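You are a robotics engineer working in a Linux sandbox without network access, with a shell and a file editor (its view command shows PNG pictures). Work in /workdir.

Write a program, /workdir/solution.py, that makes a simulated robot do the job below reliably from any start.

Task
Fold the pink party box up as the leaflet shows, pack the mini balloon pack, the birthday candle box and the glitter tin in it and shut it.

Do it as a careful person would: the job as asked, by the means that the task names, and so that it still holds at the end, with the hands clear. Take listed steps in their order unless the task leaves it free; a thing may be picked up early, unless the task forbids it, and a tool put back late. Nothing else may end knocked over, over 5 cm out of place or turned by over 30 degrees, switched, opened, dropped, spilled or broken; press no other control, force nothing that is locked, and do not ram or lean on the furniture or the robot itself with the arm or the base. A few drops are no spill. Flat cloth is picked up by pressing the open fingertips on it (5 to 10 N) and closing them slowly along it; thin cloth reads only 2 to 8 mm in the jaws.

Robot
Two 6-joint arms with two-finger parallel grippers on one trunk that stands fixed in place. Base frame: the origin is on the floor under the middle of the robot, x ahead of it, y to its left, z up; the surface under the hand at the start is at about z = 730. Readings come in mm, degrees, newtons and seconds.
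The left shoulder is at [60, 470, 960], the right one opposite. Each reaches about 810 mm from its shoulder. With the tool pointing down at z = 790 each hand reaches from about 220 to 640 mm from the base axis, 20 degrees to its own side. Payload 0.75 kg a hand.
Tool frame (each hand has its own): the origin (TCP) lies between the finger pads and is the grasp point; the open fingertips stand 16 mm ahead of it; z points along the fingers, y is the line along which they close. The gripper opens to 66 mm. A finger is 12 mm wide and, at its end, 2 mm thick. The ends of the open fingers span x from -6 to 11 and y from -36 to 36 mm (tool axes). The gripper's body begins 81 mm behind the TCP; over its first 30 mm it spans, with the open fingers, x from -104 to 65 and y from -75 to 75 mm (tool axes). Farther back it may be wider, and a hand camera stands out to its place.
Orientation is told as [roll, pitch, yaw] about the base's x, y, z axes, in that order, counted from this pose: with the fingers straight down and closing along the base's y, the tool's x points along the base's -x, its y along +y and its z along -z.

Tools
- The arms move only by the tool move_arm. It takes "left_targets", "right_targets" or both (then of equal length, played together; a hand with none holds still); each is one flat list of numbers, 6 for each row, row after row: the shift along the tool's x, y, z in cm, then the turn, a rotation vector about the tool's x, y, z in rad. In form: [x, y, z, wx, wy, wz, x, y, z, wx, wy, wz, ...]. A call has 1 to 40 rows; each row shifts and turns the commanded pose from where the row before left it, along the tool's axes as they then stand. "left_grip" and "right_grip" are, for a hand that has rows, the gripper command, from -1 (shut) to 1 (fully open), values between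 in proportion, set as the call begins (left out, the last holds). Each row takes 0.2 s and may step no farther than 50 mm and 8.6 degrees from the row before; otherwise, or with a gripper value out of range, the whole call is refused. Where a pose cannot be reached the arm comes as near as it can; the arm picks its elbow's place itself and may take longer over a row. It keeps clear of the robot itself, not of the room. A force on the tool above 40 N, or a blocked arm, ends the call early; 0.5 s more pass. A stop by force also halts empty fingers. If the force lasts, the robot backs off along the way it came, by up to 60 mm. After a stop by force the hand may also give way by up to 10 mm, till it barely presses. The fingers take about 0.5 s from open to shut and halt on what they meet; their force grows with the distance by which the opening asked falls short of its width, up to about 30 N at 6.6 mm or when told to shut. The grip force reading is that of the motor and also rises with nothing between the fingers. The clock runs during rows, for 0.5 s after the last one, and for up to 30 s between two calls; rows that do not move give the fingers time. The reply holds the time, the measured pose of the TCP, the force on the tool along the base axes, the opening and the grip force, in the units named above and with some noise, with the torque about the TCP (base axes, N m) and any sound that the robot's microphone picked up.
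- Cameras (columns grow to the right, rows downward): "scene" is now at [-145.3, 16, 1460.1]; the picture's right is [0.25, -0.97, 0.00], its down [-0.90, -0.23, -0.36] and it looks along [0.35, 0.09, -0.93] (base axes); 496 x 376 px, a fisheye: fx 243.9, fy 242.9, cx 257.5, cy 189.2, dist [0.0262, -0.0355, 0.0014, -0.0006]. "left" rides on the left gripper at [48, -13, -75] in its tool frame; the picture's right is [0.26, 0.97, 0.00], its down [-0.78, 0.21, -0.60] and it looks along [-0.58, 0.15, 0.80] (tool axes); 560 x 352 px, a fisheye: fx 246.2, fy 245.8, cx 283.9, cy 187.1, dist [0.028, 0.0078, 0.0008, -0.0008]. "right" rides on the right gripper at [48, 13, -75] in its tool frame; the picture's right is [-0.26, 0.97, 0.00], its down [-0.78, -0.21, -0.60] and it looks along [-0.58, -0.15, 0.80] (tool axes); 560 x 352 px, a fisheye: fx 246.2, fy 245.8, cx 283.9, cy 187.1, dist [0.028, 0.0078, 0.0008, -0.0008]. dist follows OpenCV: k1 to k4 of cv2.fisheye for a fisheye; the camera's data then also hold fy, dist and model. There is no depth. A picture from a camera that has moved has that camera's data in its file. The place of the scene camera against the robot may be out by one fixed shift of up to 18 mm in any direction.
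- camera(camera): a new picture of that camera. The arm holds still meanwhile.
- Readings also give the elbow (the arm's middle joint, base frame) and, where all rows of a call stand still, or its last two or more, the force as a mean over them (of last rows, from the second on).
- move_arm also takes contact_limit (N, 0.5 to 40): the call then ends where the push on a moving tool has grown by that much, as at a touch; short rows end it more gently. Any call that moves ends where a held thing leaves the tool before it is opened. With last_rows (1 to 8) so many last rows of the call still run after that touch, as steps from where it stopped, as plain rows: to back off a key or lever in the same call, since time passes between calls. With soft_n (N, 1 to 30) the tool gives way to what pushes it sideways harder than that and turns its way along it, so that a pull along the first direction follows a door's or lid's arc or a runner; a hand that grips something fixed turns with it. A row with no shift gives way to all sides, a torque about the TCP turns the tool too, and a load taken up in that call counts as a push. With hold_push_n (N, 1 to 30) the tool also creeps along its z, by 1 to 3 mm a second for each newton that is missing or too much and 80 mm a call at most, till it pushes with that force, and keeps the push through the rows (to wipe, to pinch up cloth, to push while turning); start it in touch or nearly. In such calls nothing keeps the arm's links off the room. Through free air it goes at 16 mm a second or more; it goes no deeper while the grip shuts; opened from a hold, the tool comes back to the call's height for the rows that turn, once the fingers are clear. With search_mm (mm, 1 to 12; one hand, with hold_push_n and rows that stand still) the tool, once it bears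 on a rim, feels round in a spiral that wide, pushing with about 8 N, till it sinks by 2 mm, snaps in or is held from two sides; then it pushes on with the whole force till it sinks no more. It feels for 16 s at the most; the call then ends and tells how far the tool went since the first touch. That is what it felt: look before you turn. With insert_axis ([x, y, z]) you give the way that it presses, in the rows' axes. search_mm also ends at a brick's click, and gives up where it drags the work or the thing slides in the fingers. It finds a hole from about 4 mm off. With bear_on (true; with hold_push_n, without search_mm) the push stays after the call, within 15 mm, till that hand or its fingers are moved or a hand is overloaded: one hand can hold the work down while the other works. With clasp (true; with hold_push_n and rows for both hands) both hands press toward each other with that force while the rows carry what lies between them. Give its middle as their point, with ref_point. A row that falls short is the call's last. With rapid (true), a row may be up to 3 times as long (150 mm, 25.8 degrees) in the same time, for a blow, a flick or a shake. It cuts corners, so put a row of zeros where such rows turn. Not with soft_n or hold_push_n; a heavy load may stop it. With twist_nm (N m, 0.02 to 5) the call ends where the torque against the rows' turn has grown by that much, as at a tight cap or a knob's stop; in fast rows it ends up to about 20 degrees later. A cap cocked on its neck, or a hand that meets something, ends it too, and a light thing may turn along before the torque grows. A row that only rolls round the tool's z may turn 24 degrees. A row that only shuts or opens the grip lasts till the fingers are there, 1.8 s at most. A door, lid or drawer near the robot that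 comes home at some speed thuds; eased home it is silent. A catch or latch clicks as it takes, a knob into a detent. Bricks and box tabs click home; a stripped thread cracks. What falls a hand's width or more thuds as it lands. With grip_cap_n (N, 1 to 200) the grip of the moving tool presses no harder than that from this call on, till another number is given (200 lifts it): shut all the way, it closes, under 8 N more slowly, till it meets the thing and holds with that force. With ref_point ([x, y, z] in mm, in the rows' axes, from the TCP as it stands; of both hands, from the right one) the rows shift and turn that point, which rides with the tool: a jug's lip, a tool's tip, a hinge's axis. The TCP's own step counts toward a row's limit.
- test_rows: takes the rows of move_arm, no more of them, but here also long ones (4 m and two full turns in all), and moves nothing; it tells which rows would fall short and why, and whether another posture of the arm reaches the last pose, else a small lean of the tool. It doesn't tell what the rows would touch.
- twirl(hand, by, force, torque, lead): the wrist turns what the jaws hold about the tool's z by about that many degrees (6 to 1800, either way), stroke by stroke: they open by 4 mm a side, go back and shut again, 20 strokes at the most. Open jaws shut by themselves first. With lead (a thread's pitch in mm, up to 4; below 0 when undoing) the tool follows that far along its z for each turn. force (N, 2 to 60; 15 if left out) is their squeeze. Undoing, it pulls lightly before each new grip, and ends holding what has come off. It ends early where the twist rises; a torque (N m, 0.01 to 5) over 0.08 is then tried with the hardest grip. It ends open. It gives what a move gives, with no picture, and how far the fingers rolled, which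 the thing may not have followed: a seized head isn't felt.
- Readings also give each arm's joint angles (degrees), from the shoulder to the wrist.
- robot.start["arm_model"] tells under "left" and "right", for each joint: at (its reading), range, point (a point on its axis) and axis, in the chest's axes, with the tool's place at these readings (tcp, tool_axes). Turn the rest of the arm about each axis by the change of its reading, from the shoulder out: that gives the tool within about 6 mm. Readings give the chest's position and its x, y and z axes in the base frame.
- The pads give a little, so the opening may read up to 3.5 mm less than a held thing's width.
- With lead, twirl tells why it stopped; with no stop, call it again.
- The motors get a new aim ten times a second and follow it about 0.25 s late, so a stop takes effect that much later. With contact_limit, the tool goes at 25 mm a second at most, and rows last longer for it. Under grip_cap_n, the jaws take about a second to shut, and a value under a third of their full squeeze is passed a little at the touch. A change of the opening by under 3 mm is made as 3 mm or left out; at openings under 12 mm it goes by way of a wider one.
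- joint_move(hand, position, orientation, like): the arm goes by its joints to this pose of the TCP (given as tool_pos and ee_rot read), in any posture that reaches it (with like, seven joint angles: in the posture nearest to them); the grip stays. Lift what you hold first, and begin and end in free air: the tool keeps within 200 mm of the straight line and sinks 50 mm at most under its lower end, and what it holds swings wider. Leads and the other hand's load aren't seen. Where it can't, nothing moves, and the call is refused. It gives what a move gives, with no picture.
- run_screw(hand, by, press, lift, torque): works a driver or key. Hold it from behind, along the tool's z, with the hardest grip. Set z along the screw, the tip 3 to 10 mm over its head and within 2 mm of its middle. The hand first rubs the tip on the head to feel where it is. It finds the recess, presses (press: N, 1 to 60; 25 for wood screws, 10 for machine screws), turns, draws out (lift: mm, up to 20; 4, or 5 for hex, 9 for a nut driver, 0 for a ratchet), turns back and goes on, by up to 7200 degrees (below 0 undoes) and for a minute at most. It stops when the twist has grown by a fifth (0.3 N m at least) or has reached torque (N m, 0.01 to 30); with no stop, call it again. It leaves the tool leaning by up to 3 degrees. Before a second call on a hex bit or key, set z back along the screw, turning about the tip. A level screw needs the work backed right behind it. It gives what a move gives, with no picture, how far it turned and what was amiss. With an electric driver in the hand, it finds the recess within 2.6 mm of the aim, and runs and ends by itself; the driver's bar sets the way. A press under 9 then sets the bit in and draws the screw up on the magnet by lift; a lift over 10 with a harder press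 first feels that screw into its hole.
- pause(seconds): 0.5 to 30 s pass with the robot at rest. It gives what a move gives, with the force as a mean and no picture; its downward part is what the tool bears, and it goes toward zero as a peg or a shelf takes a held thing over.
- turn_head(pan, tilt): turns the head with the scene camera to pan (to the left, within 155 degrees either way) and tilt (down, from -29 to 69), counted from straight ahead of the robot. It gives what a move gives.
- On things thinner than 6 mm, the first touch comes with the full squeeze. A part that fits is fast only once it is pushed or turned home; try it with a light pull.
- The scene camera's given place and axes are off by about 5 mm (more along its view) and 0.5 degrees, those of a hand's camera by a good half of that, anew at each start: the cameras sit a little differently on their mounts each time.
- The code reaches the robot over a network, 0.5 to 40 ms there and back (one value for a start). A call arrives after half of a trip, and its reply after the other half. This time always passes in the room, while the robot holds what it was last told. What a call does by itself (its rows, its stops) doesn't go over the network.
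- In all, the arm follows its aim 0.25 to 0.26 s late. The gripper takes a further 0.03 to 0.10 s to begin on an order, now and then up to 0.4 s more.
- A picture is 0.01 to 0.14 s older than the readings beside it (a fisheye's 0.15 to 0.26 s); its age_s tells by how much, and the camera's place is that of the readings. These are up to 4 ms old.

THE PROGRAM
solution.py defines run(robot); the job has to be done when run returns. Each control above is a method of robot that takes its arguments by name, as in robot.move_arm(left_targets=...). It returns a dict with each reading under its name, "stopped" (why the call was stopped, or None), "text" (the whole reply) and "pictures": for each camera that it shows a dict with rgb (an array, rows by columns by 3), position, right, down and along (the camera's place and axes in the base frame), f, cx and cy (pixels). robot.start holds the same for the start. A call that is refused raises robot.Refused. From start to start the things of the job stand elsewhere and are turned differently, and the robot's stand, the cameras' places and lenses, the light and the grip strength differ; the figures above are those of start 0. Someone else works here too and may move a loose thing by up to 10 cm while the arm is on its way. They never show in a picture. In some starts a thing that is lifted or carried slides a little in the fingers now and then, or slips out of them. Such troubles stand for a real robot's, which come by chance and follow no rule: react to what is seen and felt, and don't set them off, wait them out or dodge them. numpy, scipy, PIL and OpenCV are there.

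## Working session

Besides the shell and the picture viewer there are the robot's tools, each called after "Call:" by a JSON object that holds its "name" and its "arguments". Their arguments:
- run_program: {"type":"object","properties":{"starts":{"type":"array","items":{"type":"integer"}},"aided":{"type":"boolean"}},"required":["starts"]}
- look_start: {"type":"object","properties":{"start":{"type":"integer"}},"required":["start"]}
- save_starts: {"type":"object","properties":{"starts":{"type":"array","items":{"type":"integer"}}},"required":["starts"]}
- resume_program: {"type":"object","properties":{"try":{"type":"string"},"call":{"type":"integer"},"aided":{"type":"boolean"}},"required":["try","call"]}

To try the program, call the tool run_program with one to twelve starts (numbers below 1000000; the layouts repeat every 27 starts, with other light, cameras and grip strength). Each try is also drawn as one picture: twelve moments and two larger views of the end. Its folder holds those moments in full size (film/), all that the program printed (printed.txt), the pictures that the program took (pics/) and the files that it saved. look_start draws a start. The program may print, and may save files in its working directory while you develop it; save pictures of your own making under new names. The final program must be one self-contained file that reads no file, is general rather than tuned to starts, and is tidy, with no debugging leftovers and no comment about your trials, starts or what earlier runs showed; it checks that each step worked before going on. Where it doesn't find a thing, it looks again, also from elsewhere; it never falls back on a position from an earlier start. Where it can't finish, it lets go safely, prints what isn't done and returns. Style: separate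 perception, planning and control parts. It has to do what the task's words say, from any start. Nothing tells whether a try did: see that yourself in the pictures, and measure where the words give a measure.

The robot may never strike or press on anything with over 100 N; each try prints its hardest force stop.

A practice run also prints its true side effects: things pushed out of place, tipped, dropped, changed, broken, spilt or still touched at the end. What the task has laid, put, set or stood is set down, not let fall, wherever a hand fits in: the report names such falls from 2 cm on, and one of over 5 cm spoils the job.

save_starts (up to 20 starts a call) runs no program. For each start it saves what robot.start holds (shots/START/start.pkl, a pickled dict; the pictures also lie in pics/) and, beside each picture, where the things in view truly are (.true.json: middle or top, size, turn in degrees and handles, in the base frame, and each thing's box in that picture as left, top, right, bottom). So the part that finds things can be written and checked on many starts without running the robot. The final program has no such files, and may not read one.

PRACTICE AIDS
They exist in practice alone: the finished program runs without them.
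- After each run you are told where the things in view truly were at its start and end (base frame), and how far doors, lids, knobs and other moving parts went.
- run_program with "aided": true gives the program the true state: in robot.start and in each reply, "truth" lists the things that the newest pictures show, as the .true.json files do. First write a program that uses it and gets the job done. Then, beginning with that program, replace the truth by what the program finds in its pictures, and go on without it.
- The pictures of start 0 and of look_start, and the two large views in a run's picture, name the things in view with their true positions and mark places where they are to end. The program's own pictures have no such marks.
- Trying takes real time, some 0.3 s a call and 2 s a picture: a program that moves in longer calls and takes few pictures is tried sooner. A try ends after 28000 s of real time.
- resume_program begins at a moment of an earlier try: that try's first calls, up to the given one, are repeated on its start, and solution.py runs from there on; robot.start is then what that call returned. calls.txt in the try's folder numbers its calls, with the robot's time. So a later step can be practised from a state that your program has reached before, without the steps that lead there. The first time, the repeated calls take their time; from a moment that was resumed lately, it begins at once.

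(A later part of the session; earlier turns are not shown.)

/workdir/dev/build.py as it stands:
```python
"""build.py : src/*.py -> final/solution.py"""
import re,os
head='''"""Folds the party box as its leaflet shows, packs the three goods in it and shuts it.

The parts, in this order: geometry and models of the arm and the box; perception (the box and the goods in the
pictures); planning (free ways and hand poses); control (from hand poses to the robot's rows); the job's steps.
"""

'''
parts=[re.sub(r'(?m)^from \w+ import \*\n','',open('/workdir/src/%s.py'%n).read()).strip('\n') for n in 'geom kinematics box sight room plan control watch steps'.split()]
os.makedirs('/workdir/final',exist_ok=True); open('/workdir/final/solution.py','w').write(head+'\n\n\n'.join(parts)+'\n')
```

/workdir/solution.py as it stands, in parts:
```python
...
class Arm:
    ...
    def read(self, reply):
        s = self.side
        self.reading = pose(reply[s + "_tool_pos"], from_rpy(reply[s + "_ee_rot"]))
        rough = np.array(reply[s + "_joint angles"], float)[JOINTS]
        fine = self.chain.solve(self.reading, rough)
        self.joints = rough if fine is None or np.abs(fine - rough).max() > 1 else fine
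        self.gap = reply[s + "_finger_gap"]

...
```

```bash
cd /workdir && sed -n 1721,2030p solution.py
```

```text
            self.move(arm, [pose(-slack / 2 * self.box.frame[:3, 0]) @ arm.goal], gap=gap, still=2)
            self.look(self.other(arm))

    def roll_side(self, side):
        """Pushes the flap over the ears and squeezes it till its tab locks. Ends with open jaws astride the wall."""
        arm, names, box = self.arm_at(side), side_creases(side), self.box
        sweep = flap_sweep(box, side, OPENING)
        self.move(arm, sweep[:2], gap=OPENING)
        self.move(arm, sweep[2:] + [roll_push(box, side, (89, 94, 20), 42, OPENING)], speed=60)
        if (arm.hand - arm.goal)[2, 3] > 9:
            raise Trouble(f"the {names[2]} does not give way")
        for fold in (128, 141, 152):
            gap = 10 + 44 * np.sin(np.radians(fold))
            self.move(arm, [roll_push(box, side, (90, 96, fold - 96), 44, gap, -4)], gap=gap)
        self.move(arm, [wall_squeeze(box, side, 18, 26, -5)], gap=0, still=3, grip_cap_n=20)
        self.check_hold(arm, 5)
        if arm.gap > 11:
            self.move(arm, [wall_squeeze(box, side, 18, 21, 2), wall_squeeze(box, side, 18, 14, 8)], spin=12, still=2)
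        self.lock_tab(side)

    def lock_tab(self, side):
        """Rolling the shut jaws inward draws the inner wall down along the outer one, till the tab clicks."""
        arm, box = self.arm_at(side), self.box
        for height in (18, 14, 11, 10, 10, 10):
            self.move(arm, [wall_squeeze(box, side, height, 9.5, -9)], spin=12, still=1, grip_cap_n=20)
            if "click" in self.heard:
                break
            self.move(arm, [wall_squeeze(box, side, height - 7, 9.5, -6)], speed=10, still=1, grip_cap_n=12)
            if "click" in self.heard:
                break
            self.move(arm, [wall_squeeze(box, side, height - 4, 9.5, 5)], spin=15, grip_cap_n=5)
        else:
            raise Trouble(f"the {SIDE_NAME[side]} tab does not lock")
        self.box = box.folded(closed_side(side))
        self.wait(SETTING_TIME / 2)
        self.move(arm, [arm.goal, wall_squeeze(box, side, 26, 9.5, 0)], gap=26, spin=15, speed=25, grip_cap_n=200)

    def close_side(self, side):
        """Rolls a side wall, unless its tab has been heard to lock already."""
        if "click" not in self.heard:
            (self.close_left_side if side == LEFT else self.close_right_side)()
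        self.box, self.heard = self.box.folded(closed_side(side)), ""

    def close_left_side(self):
        """Ends with the left hand holding the finished wall."""
        right = self.right
        if self.box.angles["left outer wall"] < 20:
            if not right.push.any():
                self.hold(RIGHT)
            self.raise_side(LEFT)
            self.release(right)
        else:
            self.approach(self.left, lambda box: flap_watch(box, LEFT), OPENING)
        self.draw_ears(RIGHT)
        self.roll_side(LEFT)
        self.pinch(self.left)
        self.let_up(right, [raised(right.hand, 12), raised(backed(right.hand, 60), 40)], gap=30)
        self.look(right, expected={name: 80 for name in ears_of(RIGHT)})

    def close_right_side(self):
        left, right = self.left, self.right
        if self.box.angles["right outer wall"] < 20:
            if left.gap > 12:
                self.shift_box(WORKPLACE)
            for end in ("back", "front"):
                if self.box.angles[f"right {end} ear"] < 73:
                    self.fold_ear(RIGHT, end)
            self.tow(left, (318, 185, 0))
            self.raise_side(RIGHT, -80)
            self.let_go(left, 36, 70)
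        else:
            self.move_box(CLOSING_PLACE)
            self.approach(right, lambda box: flap_watch(box, RIGHT), OPENING)
        self.hold_ridge(LEFT)
        self.look(right)
        self.roll_side(RIGHT)
        self.let_go(right, 28, 70)
        self.release(left)
        self.park(right)

    # The goods

    def hover_over(self, name, frame):
        """Brings the open jaws close over one of the goods, looking on the way. Returns its frame and the grasp."""
        arm, (_, width, height) = self.right, GOODS[name]

        def seen_again():
            return self.locate(name, [self.view(arm)], apply(frame, height * Z), 120)
        for _ in range(6):
            self.swing(arm, raised(plan_grasp(arm, name, frame, self.box, self.spot)[0], 70), gap=OPENING)
            seen = seen_again()
            if seen is not None:
                frame, (pick, place) = seen, plan_grasp(arm, name, seen, self.box, self.spot)
                if gap_between(raised(pick, 70), arm.goal)[0] > 12 or abs(arm.reach(pick)[5] - arm.aim[5]) > 25:
                    continue
                self.glide(arm, raised(pick, 22), gap=min(OPENING, width + 22))
                seen = seen_again()
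                if seen is not None and gap_between(seen, frame)[0] < 4:
                    return frame, pick, place
            frame = self.find(name) if seen is None else seen
        raise Trouble(f"the {name} does not stay in its place")

    def pick_up(self, name, frame):
        """Shuts the jaws on one of the goods. Returns that hand pose, and the one in the box for setting it down."""
        arm, (frame, pick, place) = self.right, self.hover_over(name, frame)
        self.lower(arm, pick, speed=40)
        self.grip(arm, 0, still=5, grip_cap_n=14)
        self.check_carried(name)
        arm.carried = apply(inverse(pick) @ frame, goods_rim(name))
        return pick, place

    def check_carried(self, name):
        if abs(self.right.gap - GOODS[name][1]) > 8:
            raise Trouble(f"the {name} is not in the hand")

    def lay(self, hand, height):
        """Comes down from that height to a pose, opens the jaws a little and leaves upwards."""
        arm = self.right
        self.glide(arm, raised(hand, height))
        self.lower(arm, raised(hand, 0.5), speed=50)
        arm.carried = NOTHING
        self.grip(arm, arm.gap + 10, still=2, grip_cap_n=200)
        self.move(arm, [raised(hand, height + 25), raised(hand, height + 60)])

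    def put_back(self, pick):
        arm = self.right
        self.move(arm, [raised(arm.hand, max(0, TABLE + 95 - arm.hand[2, 3]))])
        self.swing(arm, raised(pick, 70))
        self.lay(pick, 20)

    def lies_in_box(self, name):
        """Looks into the box for one of the goods. If it is there, the next one is to go on top of it or beside it."""
        arm, height, (x, _, level) = self.right, GOODS[name][2], self.spot
        self.swing(arm, self.box.frame @ goods_grip(pose([x, 0, 120]), 26), gap=OPENING)
        frame = self.locate(name, [self.view(arm)], apply(self.box.frame, self.spot + height * Z), 70, (TABLE + level,))
        if frame is None:
            return False
        along, across, _ = apply(inverse(self.box.frame), frame[:3, 3])
        if abs(along) > 45 or abs(across) > 70:
            return False
        if level == CARD or abs(across - self.spot[1]) < 28:
            self.spot = np.array([x, np.clip(across, -30, 30), level + height])
        else:
            self.spot = np.array([x, -15 * np.sign(across), level])
        return True

    def pack(self, name):
        arm, level = self.right, self.spot[2]
        self.move_box(PACKING_PLACE)
        self.park(self.left)
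        frame = self.find(name)
        if np.linalg.norm(frame[:2, 3] - self.box.place[:2]) < 110 and self.lies_in_box(name):
            return
        pick, place = self.pick_up(name, frame)
        with self.carrying(arm, partial(self.put_back, pick)):
            self.move(arm, [raised(pick, 80)])
            self.approach(arm, lambda box: raised(box.frame @ place, 90 - level), None)
            self.check_carried(name)
            self.lay(self.box.frame @ place, 60 - level)
        if not self.lies_in_box(name):
            raise Trouble(f"the {name} is not in the box")

    # The lid

    def bend_flap(self, name, side, top, slope):
        """Pinches a flap of the lid by its corner and turns it about its crease."""
        arm, first = self.arm_at(side), self.box.angles[name]
        self.approach(arm, lambda box: backed(corner_grip(box, name, side, first, slope), 55), 30)
        box, rest = self.box, 0.59 * top - 8
        self.move(arm, [corner_grip(box, name, side, first, slope)], speed=70)
        self.pinch(arm)
        self.move(arm, [corner_grip(box, name, side, a, slope) for a in np.linspace(first, top, 9)[1:]], still=5)
        self.move(arm, [corner_grip(box, name, side, a, slope) for a in np.linspace(top, rest, 5)[1:]], spin=40)
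        self.let_go(arm, 20, 45)
        self.look(arm, expected={name: rest})
        self.check_fold(name, 18)

    def crimp_flap(self, name, side, top, slope):
        """Folds a bent flap nearly flat on the lid, so that it springs back to a little over square."""
        arm, box = self.arm_at(side), self.box
        start = box.angles[name] - 8
        self.swing(arm, backed(crimp_grip(box, name, side, start, 38, slope), 40), gap=38)
        self.move(arm, [crimp_grip(box, name, side, a, 38, slope) for a in np.linspace(start, 128, 8)], speed=50)
        for angle in (145, top):
            gap = 1.5 + 34 * np.sin(np.radians(angle))
            self.move(arm, [crimp_grip(box, name, side, angle, gap, slope)], gap=gap, still=2, grip_cap_n=15)
        self.wait(SETTING_TIME)
        self.move(arm, [crimp_grip(box, name, side, 135, 40, slope)], gap=40, grip_cap_n=200)
        path = [crimp_grip(box, name, side, a, 40, slope) for a in (115, 95)]
        self.move(arm, path + [backed(path[-1], 50)])
        self.look(arm, expected={name: 0.63 * (top - 7.6)})
        self.check_fold(name, 70)

    def fold_wing(self, side, bend_slope, crimp_slope):
        name = SIDE_NAME[side] + " lid wing"
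        if self.box.angles[name] < 18:
            self.bend_flap(name, side, 75, bend_slope)
        if self.box.angles[name] < 70:
            self.crimp_flap(name, side, 160, crimp_slope)

    def fold_lid_flaps(self):
        self.park(self.right)
        self.move_box(CLOSING_PLACE)
        if self.box.angles["right lid wing"] < 70:
            self.hold_ridge(LEFT, 35)
            if self.box.angles["tuck flap"] < 18:
                self.bend_flap("tuck flap", RIGHT, 88, 16)
            self.fold_wing(RIGHT, 32, 70)
            self.release(self.left)
        self.hold_ridge(RIGHT, 35)
        self.fold_wing(LEFT, 26, 66)

    def tuck_lid(self):
        """One finger pushes the lid down while the other holds the tuck flap in, till that is behind the front wall."""
        arm, span = self.left, np.linalg.norm(np.subtract(*lid_span(self.box, 0, TUCKED)))
        if not self.right.push.any():
            self.move_box(CLOSING_PLACE)
            self.hold_ridge(RIGHT, 35)

        def start(box):
            return lid_hand(box, box.angles["lid"], box.angles["tuck flap"] - 10, span, -1)
        self.approach(arm, lambda box: raised(start(box), 50), span)
        box, first = self.box, self.box.angles["lid"]
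        self.move(arm, [start(box)], speed=60)
        states = [*np.linspace((first, box.angles["tuck flap"] - 10), (6, 80), 5)[1:], (10, 95), (16, 109)]
        states += [(lid, TUCKED) for lid in (24, 34, 44, 50, 57, 63, 70)]
        self.move(arm, [lid_hand(box, max(first, lid), tuck, span, -1) for lid, tuck in states], speed=50)
        self.move(arm, [lid_hand(box, 74, TUCKED, 50, 1)], gap=50)
        self.move(arm, [lid_hand(box, 77, TUCKED, OPENING, 1)], gap=OPENING)

    def shut_lid(self):
        arm = self.left
        if self.box.angles["lid"] < 70:
            self.tuck_lid()
        else:
            self.approach(arm, lambda box: raised(lid_hand(box, 77, TUCKED, OPENING, 1), 40), OPENING)
        self.move(arm, [lid_hand(self.box, a, TUCKED, OPENING, 1) for a in (83, 90)], speed=30)
        arm.push = -11 * Z
        self.grip(arm, OPENING)
        self.wait(SETTING_TIME)
        self.let_up(arm, [raised(arm.goal, 15), raised(arm.goal, 80)], speed=40)
        if self.right.push.any():
            self.release(self.right)
        self.box = self.box.folded({"lid": 90, "tuck flap": 89})
        self.swing(arm, survey_pose(arm, self.box, SIDE_VIEW))
        self.look(arm, self.right, expected={"lid": 90})
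        self.check_fold("lid", 83)

    # The whole

    def get_ready(self):
        self.calibrate()
        self.first_place = self.box.place

    def clear_hands(self):
        """Opens both hands and takes them out of the way, first the one that has more room."""
        arms = sorted((self.left, self.right), key=lambda arm: -way_out(arm, self.other(arm), self.box)[0])
        for action in (self.back_out, self.park):
            for arm in arms:
                try:
                    action(arm)
                except Trouble as trouble:
                    print(f"The {arm.side} hand is hindered: {trouble}")

    def back_out(self, arm):
        out = way_out(arm, self.other(arm), self.box)[1]
        arm.aim, arm.trim[:] = arm.joints.copy(), 0
        self.let_up(arm, [blend(arm.hand, out, 0.06)])
        self.move(arm, [arm.goal, arm.goal, out], gap=arm.gap + 16, grip_cap_n=200)

    def stages(self):
        """What each stage is called, what does it and which creases it works on."""
        walls = ["back wall", "front wall", "left wall top", "right outer wall"]
        return [("finding the blank", self.get_ready, []),
                ("raising the front and back walls", self.raise_long_walls, walls),
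                ("folding in the ears", self.fold_ears, ears_of(LEFT) + ears_of(RIGHT)),
                ("rolling the left wall", partial(self.close_side, LEFT), side_creases(LEFT) + ears_of(RIGHT)),
                ("rolling the right wall", partial(self.close_side, RIGHT), side_creases(RIGHT) + ears_of(RIGHT)),
                *((f"packing the {name}", partial(self.pack, name), []) for name in GOODS),
                ("folding the lid's flaps", self.fold_lid_flaps, ["tuck flap", "left lid wing", "right lid wing"]),
                ("shutting the lid", self.shut_lid, ["lid", "tuck flap"])]

    def attempt(self, what, stage, creases, tries=4):
        for again in range(tries):
            try:
                if again:
                    self.survey(creases)
                stage()
                return True
            except Trouble as trouble:
                print(f"Trouble in {what}: {trouble}")
                self.clear_hands()
        return False

    def run(self):
        stages = self.stages()
        while stages and self.attempt(*stages[0]):
            stages.pop(0)
        if stages:
            print("Not done: " + ", ".join(stage[0] for stage in stages) + ".")
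        else:
            self.clear_hands()
            print("The box is folded, packed and shut.")


def run(robot):
    Job(robot).run()
```

```bash
cd /workdir && python3 - <<'E'
import re
p='src/steps.py'; s=open(p).read()
a='''                stage()
                return True
            except Trouble as trouble:
'''
b='''                stage()
                return True
            except (Trouble, self.robot.Refused, ValueError, cv2.error) as trouble:
'''
assert s.count(a)==1
open(p,'w').write(s.replace(a,b))
E
python3 dev/build.py && cp final/solution.py solution.py && python3 -c "
import importlib.util
s=importlib.util.spec_from_file_location('s','solution.py');m=importlib.util.module_from_spec(s);s.loader.exec_module(m);print(m.run)" && awk 'length>120' solution.py | wc -l && md5sum solution.py && cp solution.py old/solution_098.py
```

```text
<function run at 0x7f61e150a840>
0
f761ab67456719135e438bc565254f4f  solution.py
```

Call:
{"name": "run_program", "arguments": {"starts": [200,201,202,203,204,205,206,207,208,209,210,211]}}

```text
start 200: the program ran to its end; ended at 809 s after 507 calls; force stops 0; side effects: none; picture: runs/098_start200/film.png
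truly, at the start (base frame, mm): pink party box middle [335.0, 290.0, 731.0], turned -92.0 degrees; mini balloon pack middle [280.0, -64.0, 747.0], turned 84.0 degrees; pink party box inside top [339.0, 290.0, 733.0], turned -92.0 degrees; birthday candle box middle [448.0, -94.0, 747.0], turned 77.0 degrees; glitter tin middle [364.0, -79.0, 747.0], turned 80.0 degrees; pink party box lid middle [491.0, 285.0, 731.0], turned to -0.0 degrees (shut 90.0, open 0.0); pink party box back wall middle [414.0, 288.0, 731.0], turned to -0.0 degrees (shut 90.0, open 0.0); pink party box left lid wing middle [494.0, 377.0, 731.0], turned to 0.0 degrees (shut 90.0, open 0.0); pink party box left back ear middle [415.0, 390.0, 731.0], turned to 0.0 degrees (shut 90.0, open 0.0); pink party box tuck flap middle [565.0, 283.0, 731.0], turned to -0.0 degrees (shut 90.0, open 0.0); goods board middle [364.0, -79.0, 734.0], turned 80.0 degrees; pink party box right lid wing middle [489.0, 193.0, 731.0], turned to 0.0 degrees (shut 90.0, open 0.0); pink party box right back ear middle [409.0, 186.0, 731.0], turned to 0.0 degrees (shut 90.0, open 0.0); pink party box left outer wall middle [338.0, 401.0, 731.0], turned to -0.0 degrees (shut 90.0, open 0.0); pink party box left wall top middle [339.0, 432.0, 731.0], turned to -0.0 degrees (shut 90.0, open 0.0); pink party box right inner wall middle [329.0, 119.0, 731.0], turned to -0.0 degrees (shut 90.0, open 0.0)
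truly, at the end (base frame, mm): pink party box inside top [326.0, 105.0, 733.0], turned -89.0 degrees; pink party box right wall top middle [324.0, 25.0, 787.0], turned to 82.2 degrees (shut 90.0, open 0.0); goods board middle [364.0, -79.0, 734.0], turned 80.0 degrees; pink party box right outer wall middle [324.0, 22.0, 759.0], turned to 89.5 degrees (shut 90.0, open 0.0); pink party box right inner wall middle [324.0, 29.0, 761.0], turned to 97.0 degrees (shut 90.0, open 0.0); pink party box right lid wing middle [324.0, 35.0, 764.0], turned to 95.8 degrees (shut 90.0, open 0.0); pink party box left wall top middle [321.0, 185.0, 787.0], turned to 82.4 degrees (shut 90.0, open 0.0); pink party box left outer wall middle [321.0, 189.0, 759.0], turned to 89.5 degrees (shut 90.0, open 0.0); pink party box left inner wall middle [321.0, 181.0, 761.0], turned to 96.8 degrees (shut 90.0, open 0.0); pink party box left front ear middle [292.0, 185.0, 758.0], turned to 89.4 degrees (shut 90.0, open 0.0); pink party box lid middle [323.0, 105.0, 784.0], turned to 91.3 degrees (shut 90.0, open 0.0); pink party box back wall middle [373.0, 106.0, 759.0], turned to 91.3 degrees (shut 90.0, open 0.0); pink party box front wall middle [271.0, 104.0, 759.0], turned to 89.1 degrees (shut 90.0, open 0.0); pink party box tuck flap middle [274.0, 104.0, 758.0], turned to 88.3 degrees (shut 90.0, open 0.0); box leaflet middle [656.0, 582.0, 863.0], turned -81.0 degrees; bubble tub middle [618.0, -417.0, 1172.0], turned -89.0 degrees
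truly, parts that move: pink party box lid turns from 90 (shut) to 0 (open) degrees: -0 at the start, -5.4 to 91.3 on the way, 91.3 at the end; pink party box back wall turns from 90 (shut) to 0 (open) degrees: -0 at the start, -0.2 to 135.8 on the way, 91.3 at the end; pink party box left lid wing turns from 90 (shut) to 0 (open) degrees: 0 at the start, -2 to 164.3 on the way, 97.5 at the end; pink party box left back ear turns from 90 (shut) to 0 (open) degrees: 0 at the start, -2 to 140.8 on the way, 89.5 at the end; pink party box tuck flap turns from 90 (shut) to 0 (open) degrees: -0 at the start, -0 to 121.4 on the way, 88.3 at the end; pink party box right lid wing turns from 90 (shut) to 0 (open) degrees: 0 at the start, -10.9 to 161.3 on the way, 95.8 at the end; pink party box right back ear turns from 90 (shut) to 0 (open) degrees: 0 at the start, -1.4 to 139.4 on the way, 90 at the end; pink party box left outer wall turns from 90 (shut) to 0 (open) degrees: -0 at the start, -0.1 to 90.5 on the way, 89.5 at the end
The box is folded, packed and shut.

start 201: the program ran to its end; ended at 815 s after 511 calls; force stops 0; side effects: none; picture: runs/098_start201/film.png
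truly, at the start (base frame, mm): pink party box middle [328.0, 201.0, 731.0], turned -101.0 degrees; mini balloon pack middle [354.0, -262.0, 747.0], turned -164.0 degrees; pink party box inside top [332.0, 200.0, 733.0], turned -101.0 degrees; birthday candle box middle [317.0, -96.0, 747.0], turned -171.0 degrees; glitter tin middle [335.0, -179.0, 747.0], turned -168.0 degrees; pink party box back wall middle [405.0, 185.0, 731.0], turned to -0.0 degrees (shut 90.0, open 0.0); pink party box left back ear middle [424.0, 286.0, 731.0], turned to 0.0 degrees (shut 90.0, open 0.0); pink party box left outer wall middle [350.0, 309.0, 731.0], turned to -0.0 degrees (shut 90.0, open 0.0); pink party box front wall middle [251.0, 216.0, 731.0], turned to 0.0 degrees (shut 90.0, open 0.0); pink party box right back ear middle [384.0, 85.0, 731.0], turned to 0.0 degrees (shut 90.0, open 0.0); pink party box lid middle [481.0, 170.0, 731.0], turned to -0.0 degrees (shut 90.0, open 0.0); pink party box left wall top middle [356.0, 340.0, 731.0], turned to -0.0 degrees (shut 90.0, open 0.0); pink party box right outer wall middle [306.0, 92.0, 731.0], turned to -0.0 degrees (shut 90.0, open 0.0); pink party box left front ear middle [272.0, 316.0, 731.0], turned to -0.0 degrees (shut 90.0, open 0.0); pink party box left lid wing middle [500.0, 260.0, 731.0], turned to 0.0 degrees (shut 90.0, open 0.0); pink party box left inner wall middle [362.0, 369.0, 731.0], turned to -0.0 degrees (shut 90.0, open 0.0)
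truly, at the end (base frame, mm): pink party box inside top [320.0, 107.0, 733.0], turned -90.0 degrees; goods board middle [335.0, -179.0, 734.0], turned -168.0 degrees; pink party box right wall top middle [316.0, 27.0, 786.0], turned to 91.1 degrees (shut 90.0, open 0.0); pink party box right outer wall middle [317.0, 24.0, 759.0], turned to 89.5 degrees (shut 90.0, open 0.0); pink party box right lid wing middle [317.0, 38.0, 764.0], turned to 96.1 degrees (shut 90.0, open 0.0); pink party box right inner wall middle [316.0, 31.0, 760.0], turned to 88.1 degrees (shut 90.0, open 0.0); pink party box left wall top middle [316.0, 188.0, 787.0], turned to 81.1 degrees (shut 90.0, open 0.0); pink party box left outer wall middle [316.0, 191.0, 759.0], turned to 89.6 degrees (shut 90.0, open 0.0); pink party box left inner wall middle [316.0, 184.0, 761.0], turned to 98.1 degrees (shut 90.0, open 0.0); pink party box left front ear middle [286.0, 187.0, 758.0], turned to 89.4 degrees (shut 90.0, open 0.0); pink party box lid middle [317.0, 107.0, 784.0], turned to 91.3 degrees (shut 90.0, open 0.0); pink party box back wall middle [367.0, 108.0, 759.0], turned to 91.3 degrees (shut 90.0, open 0.0); pink party box tuck flap middle [267.0, 107.0, 758.0], turned to 88.3 degrees (shut 90.0, open 0.0); pink party box front wall middle [264.0, 107.0, 759.0], turned to 89.1 degrees (shut 90.0, open 0.0); link lead middle [640.0, -147.0, 733.0]; link plug middle [618.0, -14.0, 738.0], turned 166.0 degrees
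truly, parts that move: pink party box back wall turns from 90 (shut) to 0 (open) degrees: -0 at the start, -0.2 to 136.3 on the way, 91.3 at the end; pink party box left back ear turns from 90 (shut) to 0 (open) degrees: 0 at the start, -2.1 to 144.3 on the way, 89.5 at the end; pink party box left outer wall turns from 90 (shut) to 0 (open) degrees: -0 at the start, -0.2 to 90.5 on the way, 89.6 at the end; pink party box front wall turns from 90 (shut) to 0 (open) degrees: 0 at the start, 0 to 138.3 on the way, 89.1 at the end; pink party box right back ear turns from 90 (shut) to 0 (open) degrees: 0 at the start, -1.4 to 138.4 on the way, 89.5 at the end; pink party box lid turns from 90 (shut) to 0 (open) degrees: -0 at the start, -4.7 to 91.3 on the way, 91.3 at the end; pink party box left wall top turns from 90 (shut) to 0 (open) degrees: -0 at the start, -0 to 97.7 on the way, 81.1 at the end; pink party box right outer wall turns from 90 (shut) to 0 (open) degrees: -0 at the start, -6 to 90.5 on the way, 89.5 at the end
The box is folded, packed and shut.

start 202: the program ran to its end; ended at 817 s after 528 calls; force stops 0; side effects: none; picture: runs/098_start202/film.png
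truly, at the start (base frame, mm): pink party box middle [399.0, 285.0, 731.0], turned -83.0 degrees; mini balloon pack middle [311.0, -128.0, 747.0], turned 111.0 degrees; pink party box inside top [403.0, 285.0, 733.0], turned -83.0 degrees; birthday candle box middle [474.0, -79.0, 747.0], turned 104.0 degrees; glitter tin middle [392.0, -103.0, 747.0], turned 107.0 degrees; pink party box back wall middle [478.0, 294.0, 731.0], turned to -0.0 degrees (shut 90.0, open 0.0); pink party box left outer wall middle [386.0, 395.0, 731.0], turned to -0.0 degrees (shut 90.0, open 0.0); pink party box left back ear middle [464.0, 396.0, 731.0], turned to 0.0 degrees (shut 90.0, open 0.0); pink party box front wall middle [321.0, 276.0, 731.0], turned to 0.0 degrees (shut 90.0, open 0.0); pink party box left wall top middle [383.0, 426.0, 731.0], turned to -0.0 degrees (shut 90.0, open 0.0); pink party box left front ear middle [310.0, 377.0, 731.0], turned to -0.0 degrees (shut 90.0, open 0.0); pink party box right outer wall middle [412.0, 175.0, 731.0], turned to -0.0 degrees (shut 90.0, open 0.0); pink party box right back ear middle [488.0, 192.0, 731.0], turned to 0.0 degrees (shut 90.0, open 0.0); pink party box lid middle [555.0, 303.0, 731.0], turned to -0.0 degrees (shut 90.0, open 0.0); pink party box left inner wall middle [379.0, 455.0, 731.0], turned to -0.0 degrees (shut 90.0, open 0.0); pink party box left lid wing middle [544.0, 395.0, 731.0], turned to 0.0 degrees (shut 90.0, open 0.0)
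truly, at the end (base frame, mm): pink party box inside top [327.0, 106.0, 733.0], turned -89.0 degrees; pink party box right wall top middle [324.0, 26.0, 787.0], turned to 82.2 degrees (shut 90.0, open 0.0); goods board middle [392.0, -103.0, 734.0], turned 107.0 degrees; pink party box right outer wall middle [324.0, 22.0, 759.0], turned to 89.5 degrees (shut 90.0, open 0.0); pink party box right inner wall middle [324.0, 29.0, 761.0], turned to 96.9 degrees (shut 90.0, open 0.0); pink party box right lid wing middle [325.0, 35.0, 764.0], turned to 93.6 degrees (shut 90.0, open 0.0); pink party box left wall top middle [321.0, 186.0, 787.0], turned to 83.5 degrees (shut 90.0, open 0.0); pink party box left outer wall middle [321.0, 189.0, 759.0], turned to 89.5 degrees (shut 90.0, open 0.0); pink party box left inner wall middle [321.0, 182.0, 761.0], turned to 95.7 degrees (shut 90.0, open 0.0); pink party box left front ear middle [292.0, 185.0, 758.0], turned to 89.4 degrees (shut 90.0, open 0.0); pink party box lid middle [323.0, 106.0, 784.0], turned to 91.3 degrees (shut 90.0, open 0.0); pink party box back wall middle [374.0, 107.0, 759.0], turned to 91.3 degrees (shut 90.0, open 0.0); pink party box tuck flap middle [274.0, 105.0, 758.0], turned to 88.3 degrees (shut 90.0, open 0.0); pink party box front wall middle [271.0, 105.0, 759.0], turned to 89.2 degrees (shut 90.0, open 0.0); bubble tub middle [618.0, -417.0, 1172.0], turned -89.0 degrees; confetti tube middle [620.0, -424.0, 845.0], turned -95.0 degrees
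truly, parts that move: pink party box back wall turns from 90 (shut) to 0 (open) degrees: -0 at the start, -0.3 to 135.8 on the way, 91.3 at the end; pink party box left outer wall turns from 90 (shut) to 0 (open) degrees: -0 at the start, -0.1 to 90.5 on the way, 89.5 at the end; pink party box left back ear turns from 90 (shut) to 0 (open) degrees: 0 at the start, -1.7 to 140.9 on the way, 89.5 at the end; pink party box front wall turns from 90 (shut) to 0 (open) degrees: 0 at the start, 0 to 138.2 on the way, 89.2 at the end; pink party box left wall top turns from 90 (shut) to 0 (open) degrees: -0 at the start, -0.1 to 99.5 on the way, 83.5 at the end; pink party box left front ear turns from 90 (shut) to 0 (open) degrees: -0 at the start, -4.7 to 141.8 on the way, 89.4 at the end; pink party box right outer wall turns from 90 (shut) to 0 (open) degrees: -0 at the start, -5.4 to 90.5 on the way, 89.5 at the end; pink party box right back ear turns from 90 (shut) to 0 (open) degrees: 0 at the start, -1.4 to 139.5 on the way, 89.7 at the end
The box is folded, packed and shut.

start 203: the program ran to its end; ended at 908 s after 560 calls; force stops 0; side effects: none; picture: runs/098_start203/film.png
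truly, at the start (base frame, mm): pink party box middle [437.0, 256.0, 731.0], turned -75.0 degrees; mini balloon pack middle [417.0, -91.0, 747.0], turned 102.0 degrees; pink party box inside top [441.0, 257.0, 733.0], turned -75.0 degrees; birthday candle box middle [585.0, -68.0, 747.0], turned 95.0 degrees; glitter tin middle [501.0, -80.0, 747.0], turned 98.0 degrees; goods board middle [501.0, -80.0, 734.0], turned 98.0 degrees; pink party box front wall middle [361.0, 236.0, 731.0], turned to 0.0 degrees (shut 90.0, open 0.0); pink party box left front ear middle [336.0, 335.0, 731.0], turned to -0.0 degrees (shut 90.0, open 0.0); pink party box right inner wall middle [481.0, 90.0, 731.0], turned to -0.0 degrees (shut 90.0, open 0.0); pink party box right front ear middle [388.0, 137.0, 731.0], turned to -0.0 degrees (shut 90.0, open 0.0); pink party box left outer wall middle [408.0, 363.0, 731.0], turned to -0.0 degrees (shut 90.0, open 0.0); pink party box right wall top middle [473.0, 119.0, 731.0], turned to -0.0 degrees (shut 90.0, open 0.0); pink party box left wall top middle [400.0, 393.0, 731.0], turned to -0.0 degrees (shut 90.0, open 0.0); pink party box right outer wall middle [465.0, 149.0, 731.0], turned to -0.0 degrees (shut 90.0, open 0.0); pink party box left inner wall middle [393.0, 422.0, 731.0], turned to -0.0 degrees (shut 90.0, open 0.0); pink party box back wall middle [513.0, 276.0, 731.0], turned to -0.0 degrees (shut 90.0, open 0.0)
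truly, at the end (base frame, mm): pink party box inside top [327.0, 113.0, 733.0], turned -90.0 degrees; pink party box right wall top middle [324.0, 33.0, 787.0], turned to 82.9 degrees (shut 90.0, open 0.0); pink party box right outer wall middle [324.0, 30.0, 759.0], turned to 89.5 degrees (shut 90.0, open 0.0); pink party box right inner wall middle [324.0, 37.0, 761.0], turned to 96.3 degrees (shut 90.0, open 0.0); pink party box right lid wing middle [325.0, 43.0, 764.0], turned to 95.1 degrees (shut 90.0, open 0.0); pink party box left wall top middle [323.0, 193.0, 787.0], turned to 84.5 degrees (shut 90.0, open 0.0); goods board middle [501.0, -80.0, 734.0], turned 98.0 degrees; pink party box left outer wall middle [323.0, 197.0, 759.0], turned to 89.5 degrees (shut 90.0, open 0.0); pink party box left inner wall middle [323.0, 190.0, 760.0], turned to 94.7 degrees (shut 90.0, open 0.0); pink party box left front ear middle [294.0, 193.0, 758.0], turned to 89.4 degrees (shut 90.0, open 0.0); pink party box lid middle [324.0, 113.0, 784.0], turned to 91.5 degrees (shut 90.0, open 0.0); pink party box back wall middle [374.0, 113.0, 759.0], turned to 91.1 degrees (shut 90.0, open 0.0); pink party box tuck flap middle [275.0, 113.0, 758.0], turned to 88.0 degrees (shut 90.0, open 0.0); pink party box front wall middle [272.0, 113.0, 759.0], turned to 89.3 degrees (shut 90.0, open 0.0)
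truly, parts that move: pink party box front wall turns from 90 (shut) to 0 (open) degrees: 0 at the start, 0 to 138.1 on the way, 89.3 at the end; pink party box left front ear turns from 90 (shut) to 0 (open) degrees: -0 at the start, -6.9 to 140 on the way, 89.4 at the end; pink party box right inner wall turns from 90 (shut) to 0 (open) degrees: -0 at the start, -3.4 to 110 on the way, 96.3 at the end; pink party box right front ear turns from 90 (shut) to 0 (open) degrees: -0 at the start, -6.9 to 134.7 on the way, 89.5 at the end; pink party box left outer wall turns from 90 (shut) to 0 (open) degrees: -0 at the start, -0.2 to 90.5 on the way, 89.5 at the end; pink party box right wall top turns from 90 (shut) to 0 (open) degrees: -0 at the start, -1.5 to 99.4 on the way, 82.9 at the end; pink party box left wall top turns from 90 (shut) to 0 (open) degrees: -0 at the start, -0 to 99 on the way, 84.5 at the end; pink party box right outer wall turns from 90 (shut) to 0 (open) degrees: -0 at the start, -7.2 to 90.4 on the way, 89.5 at the end
Trouble in shutting the lid: the lid stands at only 52 degrees
The box is folded, packed and shut.

start 204: the program ran to its end; ended at 812 s after 511 calls; force stops 0; side effects: none; picture: runs/098_start204/film.png
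truly, at the start (base frame, mm): pink party box middle [342.0, 213.0, 731.0], turned -75.0 degrees; mini balloon pack middle [525.0, -195.0, 747.0], turned -121.0 degrees; pink party box inside top [346.0, 215.0, 733.0], turned -75.0 degrees; birthday candle box middle [387.0, -97.0, 747.0], turned -128.0 degrees; glitter tin middle [456.0, -146.0, 747.0], turned -125.0 degrees; goods board middle [456.0, -146.0, 734.0], turned -125.0 degrees; pink party box back wall middle [418.0, 234.0, 731.0], turned to -0.0 degrees (shut 90.0, open 0.0); pink party box right inner wall middle [386.0, 48.0, 731.0], turned to -0.0 degrees (shut 90.0, open 0.0); pink party box right outer wall middle [371.0, 106.0, 731.0], turned to -0.0 degrees (shut 90.0, open 0.0); pink party box right back ear middle [443.0, 135.0, 731.0], turned to 0.0 degrees (shut 90.0, open 0.0); pink party box front wall middle [266.0, 193.0, 731.0], turned to 0.0 degrees (shut 90.0, open 0.0); pink party box right wall top middle [379.0, 76.0, 731.0], turned to -0.0 degrees (shut 90.0, open 0.0); pink party box right front ear middle [293.0, 95.0, 731.0], turned to -0.0 degrees (shut 90.0, open 0.0); pink party box lid middle [493.0, 254.0, 731.0], turned to -0.0 degrees (shut 90.0, open 0.0); pink party box left outer wall middle [313.0, 321.0, 731.0], turned to -0.0 degrees (shut 90.0, open 0.0); pink party box left back ear middle [390.0, 332.0, 731.0], turned to 0.0 degrees (shut 90.0, open 0.0)
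truly, at the end (base frame, mm): pink party box inside top [325.0, 105.0, 733.0], turned -88.0 degrees; pink party box right wall top middle [323.0, 24.0, 787.0], turned to 82.1 degrees (shut 90.0, open 0.0); goods board middle [456.0, -146.0, 734.0], turned -125.0 degrees; pink party box right outer wall middle [323.0, 21.0, 759.0], turned to 89.5 degrees (shut 90.0, open 0.0); pink party box right inner wall middle [323.0, 28.0, 761.0], turned to 97.1 degrees (shut 90.0, open 0.0); pink party box right lid wing middle [324.0, 34.0, 764.0], turned to 94.6 degrees (shut 90.0, open 0.0); pink party box left wall top middle [318.0, 185.0, 787.0], turned to 81.9 degrees (shut 90.0, open 0.0); pink party box left outer wall middle [318.0, 188.0, 759.0], turned to 89.5 degrees (shut 90.0, open 0.0); pink party box left inner wall middle [318.0, 181.0, 761.0], turned to 97.3 degrees (shut 90.0, open 0.0); pink party box left front ear middle [289.0, 184.0, 758.0], turned to 89.4 degrees (shut 90.0, open 0.0); pink party box lid middle [321.0, 105.0, 784.0], turned to 91.3 degrees (shut 90.0, open 0.0); pink party box back wall middle [372.0, 106.0, 759.0], turned to 91.2 degrees (shut 90.0, open 0.0); pink party box tuck flap middle [272.0, 103.0, 758.0], turned to 88.3 degrees (shut 90.0, open 0.0); pink party box front wall middle [269.0, 103.0, 759.0], turned to 89.2 degrees (shut 90.0, open 0.0)
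truly, parts that move: pink party box back wall turns from 90 (shut) to 0 (open) degrees: -0 at the start, -0.1 to 135.2 on the way, 91.2 at the end; pink party box right inner wall turns from 90 (shut) to 0 (open) degrees: -0 at the start, -3 to 109.6 on the way, 97.1 at the end; pink party box right outer wall turns from 90 (shut) to 0 (open) degrees: -0 at the start, -7.4 to 90.5 on the way, 89.5 at the end; pink party box right back ear turns from 90 (shut) to 0 (open) degrees: 0 at the start, -0.9 to 137.9 on the way, 89.4 at the end; pink party box front wall turns from 90 (shut) to 0 (open) degrees: 0 at the start, 0 to 138.6 on the way, 89.2 at the end; pink party box right wall top turns from 90 (shut) to 0 (open) degrees: -0 at the start, -1.8 to 99.4 on the way, 82.1 at the end; pink party box right front ear turns from 90 (shut) to 0 (open) degrees: -0 at the start, -5.3 to 134.8 on the way, 89.4 at the end; pink party box lid turns from 90 (shut) to 0 (open) degrees: -0 at the start, -4.8 to 91.3 on the way, 91.3 at the end
The box is folded, packed and shut.

start 205: the program ran to its end; ended at 801 s after 503 calls; force stops 0; side effects: none; picture: runs/098_start205/film.png
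truly, at the start (base frame, mm): pink party box middle [321.0, 210.0, 731.0], turned -90.0 degrees; mini balloon pack middle [383.0, -71.0, 747.0], turned 13.0 degrees; pink party box inside top [325.0, 210.0, 733.0], turned -90.0 degrees; birthday candle box middle [411.0, -238.0, 747.0], turned 6.0 degrees; glitter tin middle [397.0, -155.0, 747.0], turned 9.0 degrees; pink party box back wall middle [400.0, 210.0, 731.0], turned to -0.0 degrees (shut 90.0, open 0.0); pink party box right back ear middle [399.0, 108.0, 731.0], turned to 0.0 degrees (shut 90.0, open 0.0); pink party box right outer wall middle [322.0, 99.0, 731.0], turned to -0.0 degrees (shut 90.0, open 0.0); pink party box lid middle [477.0, 211.0, 731.0], turned to -0.0 degrees (shut 90.0, open 0.0); pink party box right lid wing middle [479.0, 119.0, 731.0], turned to 0.0 degrees (shut 90.0, open 0.0); pink party box right wall top middle [322.0, 68.0, 731.0], turned to -0.0 degrees (shut 90.0, open 0.0); pink party box left back ear middle [398.0, 313.0, 731.0], turned to 0.0 degrees (shut 90.0, open 0.0); pink party box front wall middle [242.0, 209.0, 731.0], turned to 0.0 degrees (shut 90.0, open 0.0); pink party box right inner wall middle [322.0, 38.0, 731.0], turned to -0.0 degrees (shut 90.0, open 0.0); pink party box right front ear middle [244.0, 107.0, 731.0], turned to -0.0 degrees (shut 90.0, open 0.0); goods board middle [397.0, -155.0, 734.0], turned 9.0 degrees
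truly, at the end (base frame, mm): pink party box inside top [317.0, 104.0, 733.0], turned -92.0 degrees; pink party box right wall top middle [311.0, 24.0, 787.0], turned to 81.5 degrees (shut 90.0, open 0.0); goods board middle [397.0, -155.0, 734.0], turned 9.0 degrees; pink party box right outer wall middle [311.0, 20.0, 759.0], turned to 89.5 degrees (shut 90.0, open 0.0); pink party box right inner wall middle [311.0, 27.0, 761.0], turned to 97.6 degrees (shut 90.0, open 0.0); pink party box right lid wing middle [312.0, 34.0, 764.0], turned to 96.7 degrees (shut 90.0, open 0.0); pink party box left wall top middle [316.0, 184.0, 787.0], turned to 84.1 degrees (shut 90.0, open 0.0); pink party box lid middle [314.0, 104.0, 784.0], turned to 91.3 degrees (shut 90.0, open 0.0); pink party box left outer wall middle [316.0, 187.0, 759.0], turned to 89.5 degrees (shut 90.0, open 0.0); pink party box left inner wall middle [316.0, 180.0, 761.0], turned to 95.1 degrees (shut 90.0, open 0.0); pink party box left front ear middle [286.0, 185.0, 758.0], turned to 89.4 degrees (shut 90.0, open 0.0); pink party box back wall middle [364.0, 102.0, 759.0], turned to 91.3 degrees (shut 90.0, open 0.0); pink party box tuck flap middle [265.0, 105.0, 758.0], turned to 88.2 degrees (shut 90.0, open 0.0); pink party box front wall middle [262.0, 105.0, 759.0], turned to 89.1 degrees (shut 90.0, open 0.0); box leaflet middle [600.0, 560.0, 863.0], turned -96.0 degrees; link lead middle [640.0, -147.0, 733.0]
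truly, parts that move: pink party box back wall turns from 90 (shut) to 0 (open) degrees: -0 at the start, -0.1 to 136.1 on the way, 91.3 at the end; pink party box right back ear turns from 90 (shut) to 0 (open) degrees: 0 at the start, -1.4 to 142.2 on the way, 90 at the end; pink party box right outer wall turns from 90 (shut) to 0 (open) degrees: -0 at the start, -6 to 90.5 on the way, 89.5 at the end; pink party box lid turns from 90 (shut) to 0 (open) degrees: -0 at the start, -1.7 to 91.3 on the way, 91.3 at the end; pink party box right lid wing turns from 90 (shut) to 0 (open) degrees: 0 at the start, -0.8 to 163.3 on the way, 96.7 at the end; pink party box right wall top turns from 90 (shut) to 0 (open) degrees: -0 at the start, -2.1 to 99.6 on the way, 81.5 at the end; pink party box left back ear turns from 90 (shut) to 0 (open) degrees: 0 at the start, -1.8 to 141 on the way, 89.4 at the end; pink party box front wall turns from 90 (shut) to 0 (open) degrees: 0 at the start, 0 to 138.7 on the way, 89.1 at the end
The box is folded, packed and shut.

start 206: the program ran to its end; ended at 826 s after 534 calls; force stops 0; side effects: none; picture: runs/098_start206/film.png
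truly, at the start (base frame, mm): pink party box middle [240.0, 206.0, 731.0], turned -88.0 degrees; mini balloon pack middle [327.0, -94.0, 747.0], turned 46.0 degrees; pink party box inside top [244.0, 207.0, 733.0], turned -88.0 degrees; birthday candle box middle [441.0, -220.0, 747.0], turned 39.0 degrees; glitter tin middle [384.0, -157.0, 747.0], turned 42.0 degrees; goods board middle [384.0, -157.0, 734.0], turned 42.0 degrees; pink party box lid middle [397.0, 211.0, 731.0], turned to -0.0 degrees (shut 90.0, open 0.0); pink party box left lid wing middle [395.0, 303.0, 731.0], turned to 0.0 degrees (shut 90.0, open 0.0); pink party box tuck flap middle [470.0, 213.0, 731.0], turned to -0.0 degrees (shut 90.0, open 0.0); pink party box back wall middle [319.0, 209.0, 731.0], turned to -0.0 degrees (shut 90.0, open 0.0); pink party box left back ear middle [315.0, 311.0, 731.0], turned to 0.0 degrees (shut 90.0, open 0.0); pink party box right lid wing middle [400.0, 119.0, 731.0], turned to 0.0 degrees (shut 90.0, open 0.0); pink party box right back ear middle [320.0, 106.0, 731.0], turned to 0.0 degrees (shut 90.0, open 0.0); pink party box right inner wall middle [245.0, 35.0, 731.0], turned to -0.0 degrees (shut 90.0, open 0.0); pink party box left outer wall middle [237.0, 317.0, 731.0], turned to -0.0 degrees (shut 90.0, open 0.0); link lead middle [640.0, -147.0, 733.0]
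truly, at the end (base frame, mm): pink party box inside top [321.0, 105.0, 733.0], turned -90.0 degrees; goods board middle [384.0, -157.0, 734.0], turned 42.0 degrees; pink party box right wall top middle [318.0, 25.0, 787.0], turned to 81.8 degrees (shut 90.0, open 0.0); pink party box right outer wall middle [318.0, 21.0, 759.0], turned to 89.5 degrees (shut 90.0, open 0.0); pink party box right inner wall middle [318.0, 29.0, 761.0], turned to 97.4 degrees (shut 90.0, open 0.0); pink party box right lid wing middle [318.0, 35.0, 764.0], turned to 94.5 degrees (shut 90.0, open 0.0); pink party box left wall top middle [317.0, 185.0, 787.0], turned to 83.1 degrees (shut 90.0, open 0.0); pink party box left outer wall middle [317.0, 189.0, 759.0], turned to 89.5 degrees (shut 90.0, open 0.0); pink party box left inner wall middle [317.0, 181.0, 761.0], turned to 96.1 degrees (shut 90.0, open 0.0); pink party box lid middle [318.0, 105.0, 784.0], turned to 91.3 degrees (shut 90.0, open 0.0); pink party box left front ear middle [287.0, 185.0, 758.0], turned to 89.4 degrees (shut 90.0, open 0.0); pink party box back wall middle [368.0, 105.0, 759.0], turned to 91.3 degrees (shut 90.0, open 0.0); pink party box tuck flap middle [268.0, 105.0, 758.0], turned to 88.2 degrees (shut 90.0, open 0.0); pink party box front wall middle [265.0, 105.0, 759.0], turned to 89.2 degrees (shut 90.0, open 0.0); box leaflet middle [622.0, 530.0, 863.0], turned -99.0 degrees; link lead middle [640.0, -147.0, 733.0]
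truly, parts that move: pink party box lid turns from 90 (shut) to 0 (open) degrees: -0 at the start, -1.1 to 91.3 on the way, 91.3 at the end; pink party box left lid wing turns from 90 (shut) to 0 (open) degrees: 0 at the start, -5.1 to 162.2 on the way, 96.2 at the end; pink party box tuck flap turns from 90 (shut) to 0 (open) degrees: -0 at the start, -0 to 115.1 on the way, 88.2 at the end; pink party box back wall turns from 90 (shut) to 0 (open) degrees: -0 at the start, -0.2 to 134.8 on the way, 91.3 at the end; pink party box left back ear turns from 90 (shut) to 0 (open) degrees: 0 at the start, -2 to 140.3 on the way, 89.4 at the end; pink party box right lid wing turns from 90 (shut) to 0 (open) degrees: 0 at the start, -0.7 to 159.4 on the way, 94.5 at the end; pink party box right back ear turns from 90 (shut) to 0 (open) degrees: 0 at the start, -0.5 to 138.4 on the way, 89.4 at the end; pink party box right inner wall turns from 90 (shut) to 0 (open) degrees: -0 at the start, -3.6 to 109.9 on the way, 97.4 at the end
The box is folded, packed and shut.

start 207: the program ran to its end; ended at 798 s after 505 calls; force stops 0; side effects: none; picture: runs/098_start207/film.png
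truly, at the start (base frame, mm): pink party box middle [416.0, 221.0, 731.0], turned -68.0 degrees; mini balloon pack middle [519.0, -100.0, 747.0], turned -83.0 degrees; pink party box inside top [420.0, 223.0, 733.0], turned -68.0 degrees; birthday candle box middle [350.0, -110.0, 747.0], turned -90.0 degrees; glitter tin middle [434.0, -105.0, 747.0], turned -87.0 degrees; pink party box front wall middle [343.0, 191.0, 731.0], turned to 0.0 degrees (shut 90.0, open 0.0); pink party box right front ear middle [383.0, 97.0, 731.0], turned to -0.0 degrees (shut 90.0, open 0.0); pink party box left front ear middle [305.0, 286.0, 731.0], turned to -0.0 degrees (shut 90.0, open 0.0); pink party box right outer wall middle [458.0, 119.0, 731.0], turned to -0.0 degrees (shut 90.0, open 0.0); pink party box right wall top middle [470.0, 90.0, 731.0], turned to -0.0 degrees (shut 90.0, open 0.0); goods board middle [434.0, -105.0, 734.0], turned -87.0 degrees; pink party box left outer wall middle [374.0, 324.0, 731.0], turned to -0.0 degrees (shut 90.0, open 0.0); pink party box right inner wall middle [481.0, 63.0, 731.0], turned to -0.0 degrees (shut 90.0, open 0.0); pink party box back wall middle [489.0, 252.0, 731.0], turned to -0.0 degrees (shut 90.0, open 0.0); pink party box left wall top middle [362.0, 353.0, 731.0], turned to -0.0 degrees (shut 90.0, open 0.0); pink party box right back ear middle [527.0, 156.0, 731.0], turned to 0.0 degrees (shut 90.0, open 0.0)
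truly, at the end (base frame, mm): pink party box inside top [315.0, 109.0, 733.0], turned -89.0 degrees; pink party box right wall top middle [313.0, 28.0, 787.0], turned to 81.9 degrees (shut 90.0, open 0.0); goods board middle [435.0, -105.0, 734.0], turned -87.0 degrees; pink party box right outer wall middle [313.0, 25.0, 759.0], turned to 89.5 degrees (shut 90.0, open 0.0); pink party box right inner wall middle [313.0, 32.0, 761.0], turned to 97.3 degrees (shut 90.0, open 0.0); pink party box right lid wing middle [313.0, 39.0, 764.0], turned to 96.1 degrees (shut 90.0, open 0.0); pink party box left wall top middle [310.0, 189.0, 787.0], turned to 83.3 degrees (shut 90.0, open 0.0); pink party box left outer wall middle [310.0, 192.0, 759.0], turned to 89.5 degrees (shut 90.0, open 0.0); pink party box left inner wall middle [310.0, 185.0, 761.0], turned to 95.8 degrees (shut 90.0, open 0.0); pink party box left front ear middle [280.0, 188.0, 758.0], turned to 89.4 degrees (shut 90.0, open 0.0); pink party box lid middle [312.0, 109.0, 784.0], turned to 91.3 degrees (shut 90.0, open 0.0); pink party box back wall middle [362.0, 110.0, 759.0], turned to 91.3 degrees (shut 90.0, open 0.0); pink party box tuck flap middle [262.0, 108.0, 758.0], turned to 88.2 degrees (shut 90.0, open 0.0); pink party box front wall middle [259.0, 108.0, 759.0], turned to 89.2 degrees (shut 90.0, open 0.0)
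truly, parts that move: pink party box front wall turns from 90 (shut) to 0 (open) degrees: 0 at the start, 0 to 138.3 on the way, 89.2 at the end; pink party box right front ear turns from 90 (shut) to 0 (open) degrees: -0 at the start, -4.9 to 137.1 on the way, 89.5 at the end; pink party box left front ear turns from 90 (shut) to 0 (open) degrees: -0 at the start, -4.9 to 140.2 on the way, 89.4 at the end; pink party box right outer wall turns from 90 (shut) to 0 (open) degrees: -0 at the start, -7 to 90.5 on the way, 89.5 at the end; pink party box right wall top turns from 90 (shut) to 0 (open) degrees: -0 at the start, -0.1 to 99.4 on the way, 81.9 at the end; pink party box left outer wall turns from 90 (shut) to 0 (open) degrees: -0 at the start, -0.2 to 90.5 on the way, 89.5 at the end; pink party box right inner wall turns from 90 (shut) to 0 (open) degrees: -0 at the start, -3.4 to 109.7 on the way, 97.3 at the end; pink party box back wall turns from 90 (shut) to 0 (open) degrees: -0 at the start, -0.2 to 135.6 on the way, 91.3 at the end
The box is folded, packed and shut.

start 208: the program ran to its end; ended at 862 s after 543 calls; force stops 1, the hardest at 40 N; side effects: none; picture: runs/098_start208/film.png
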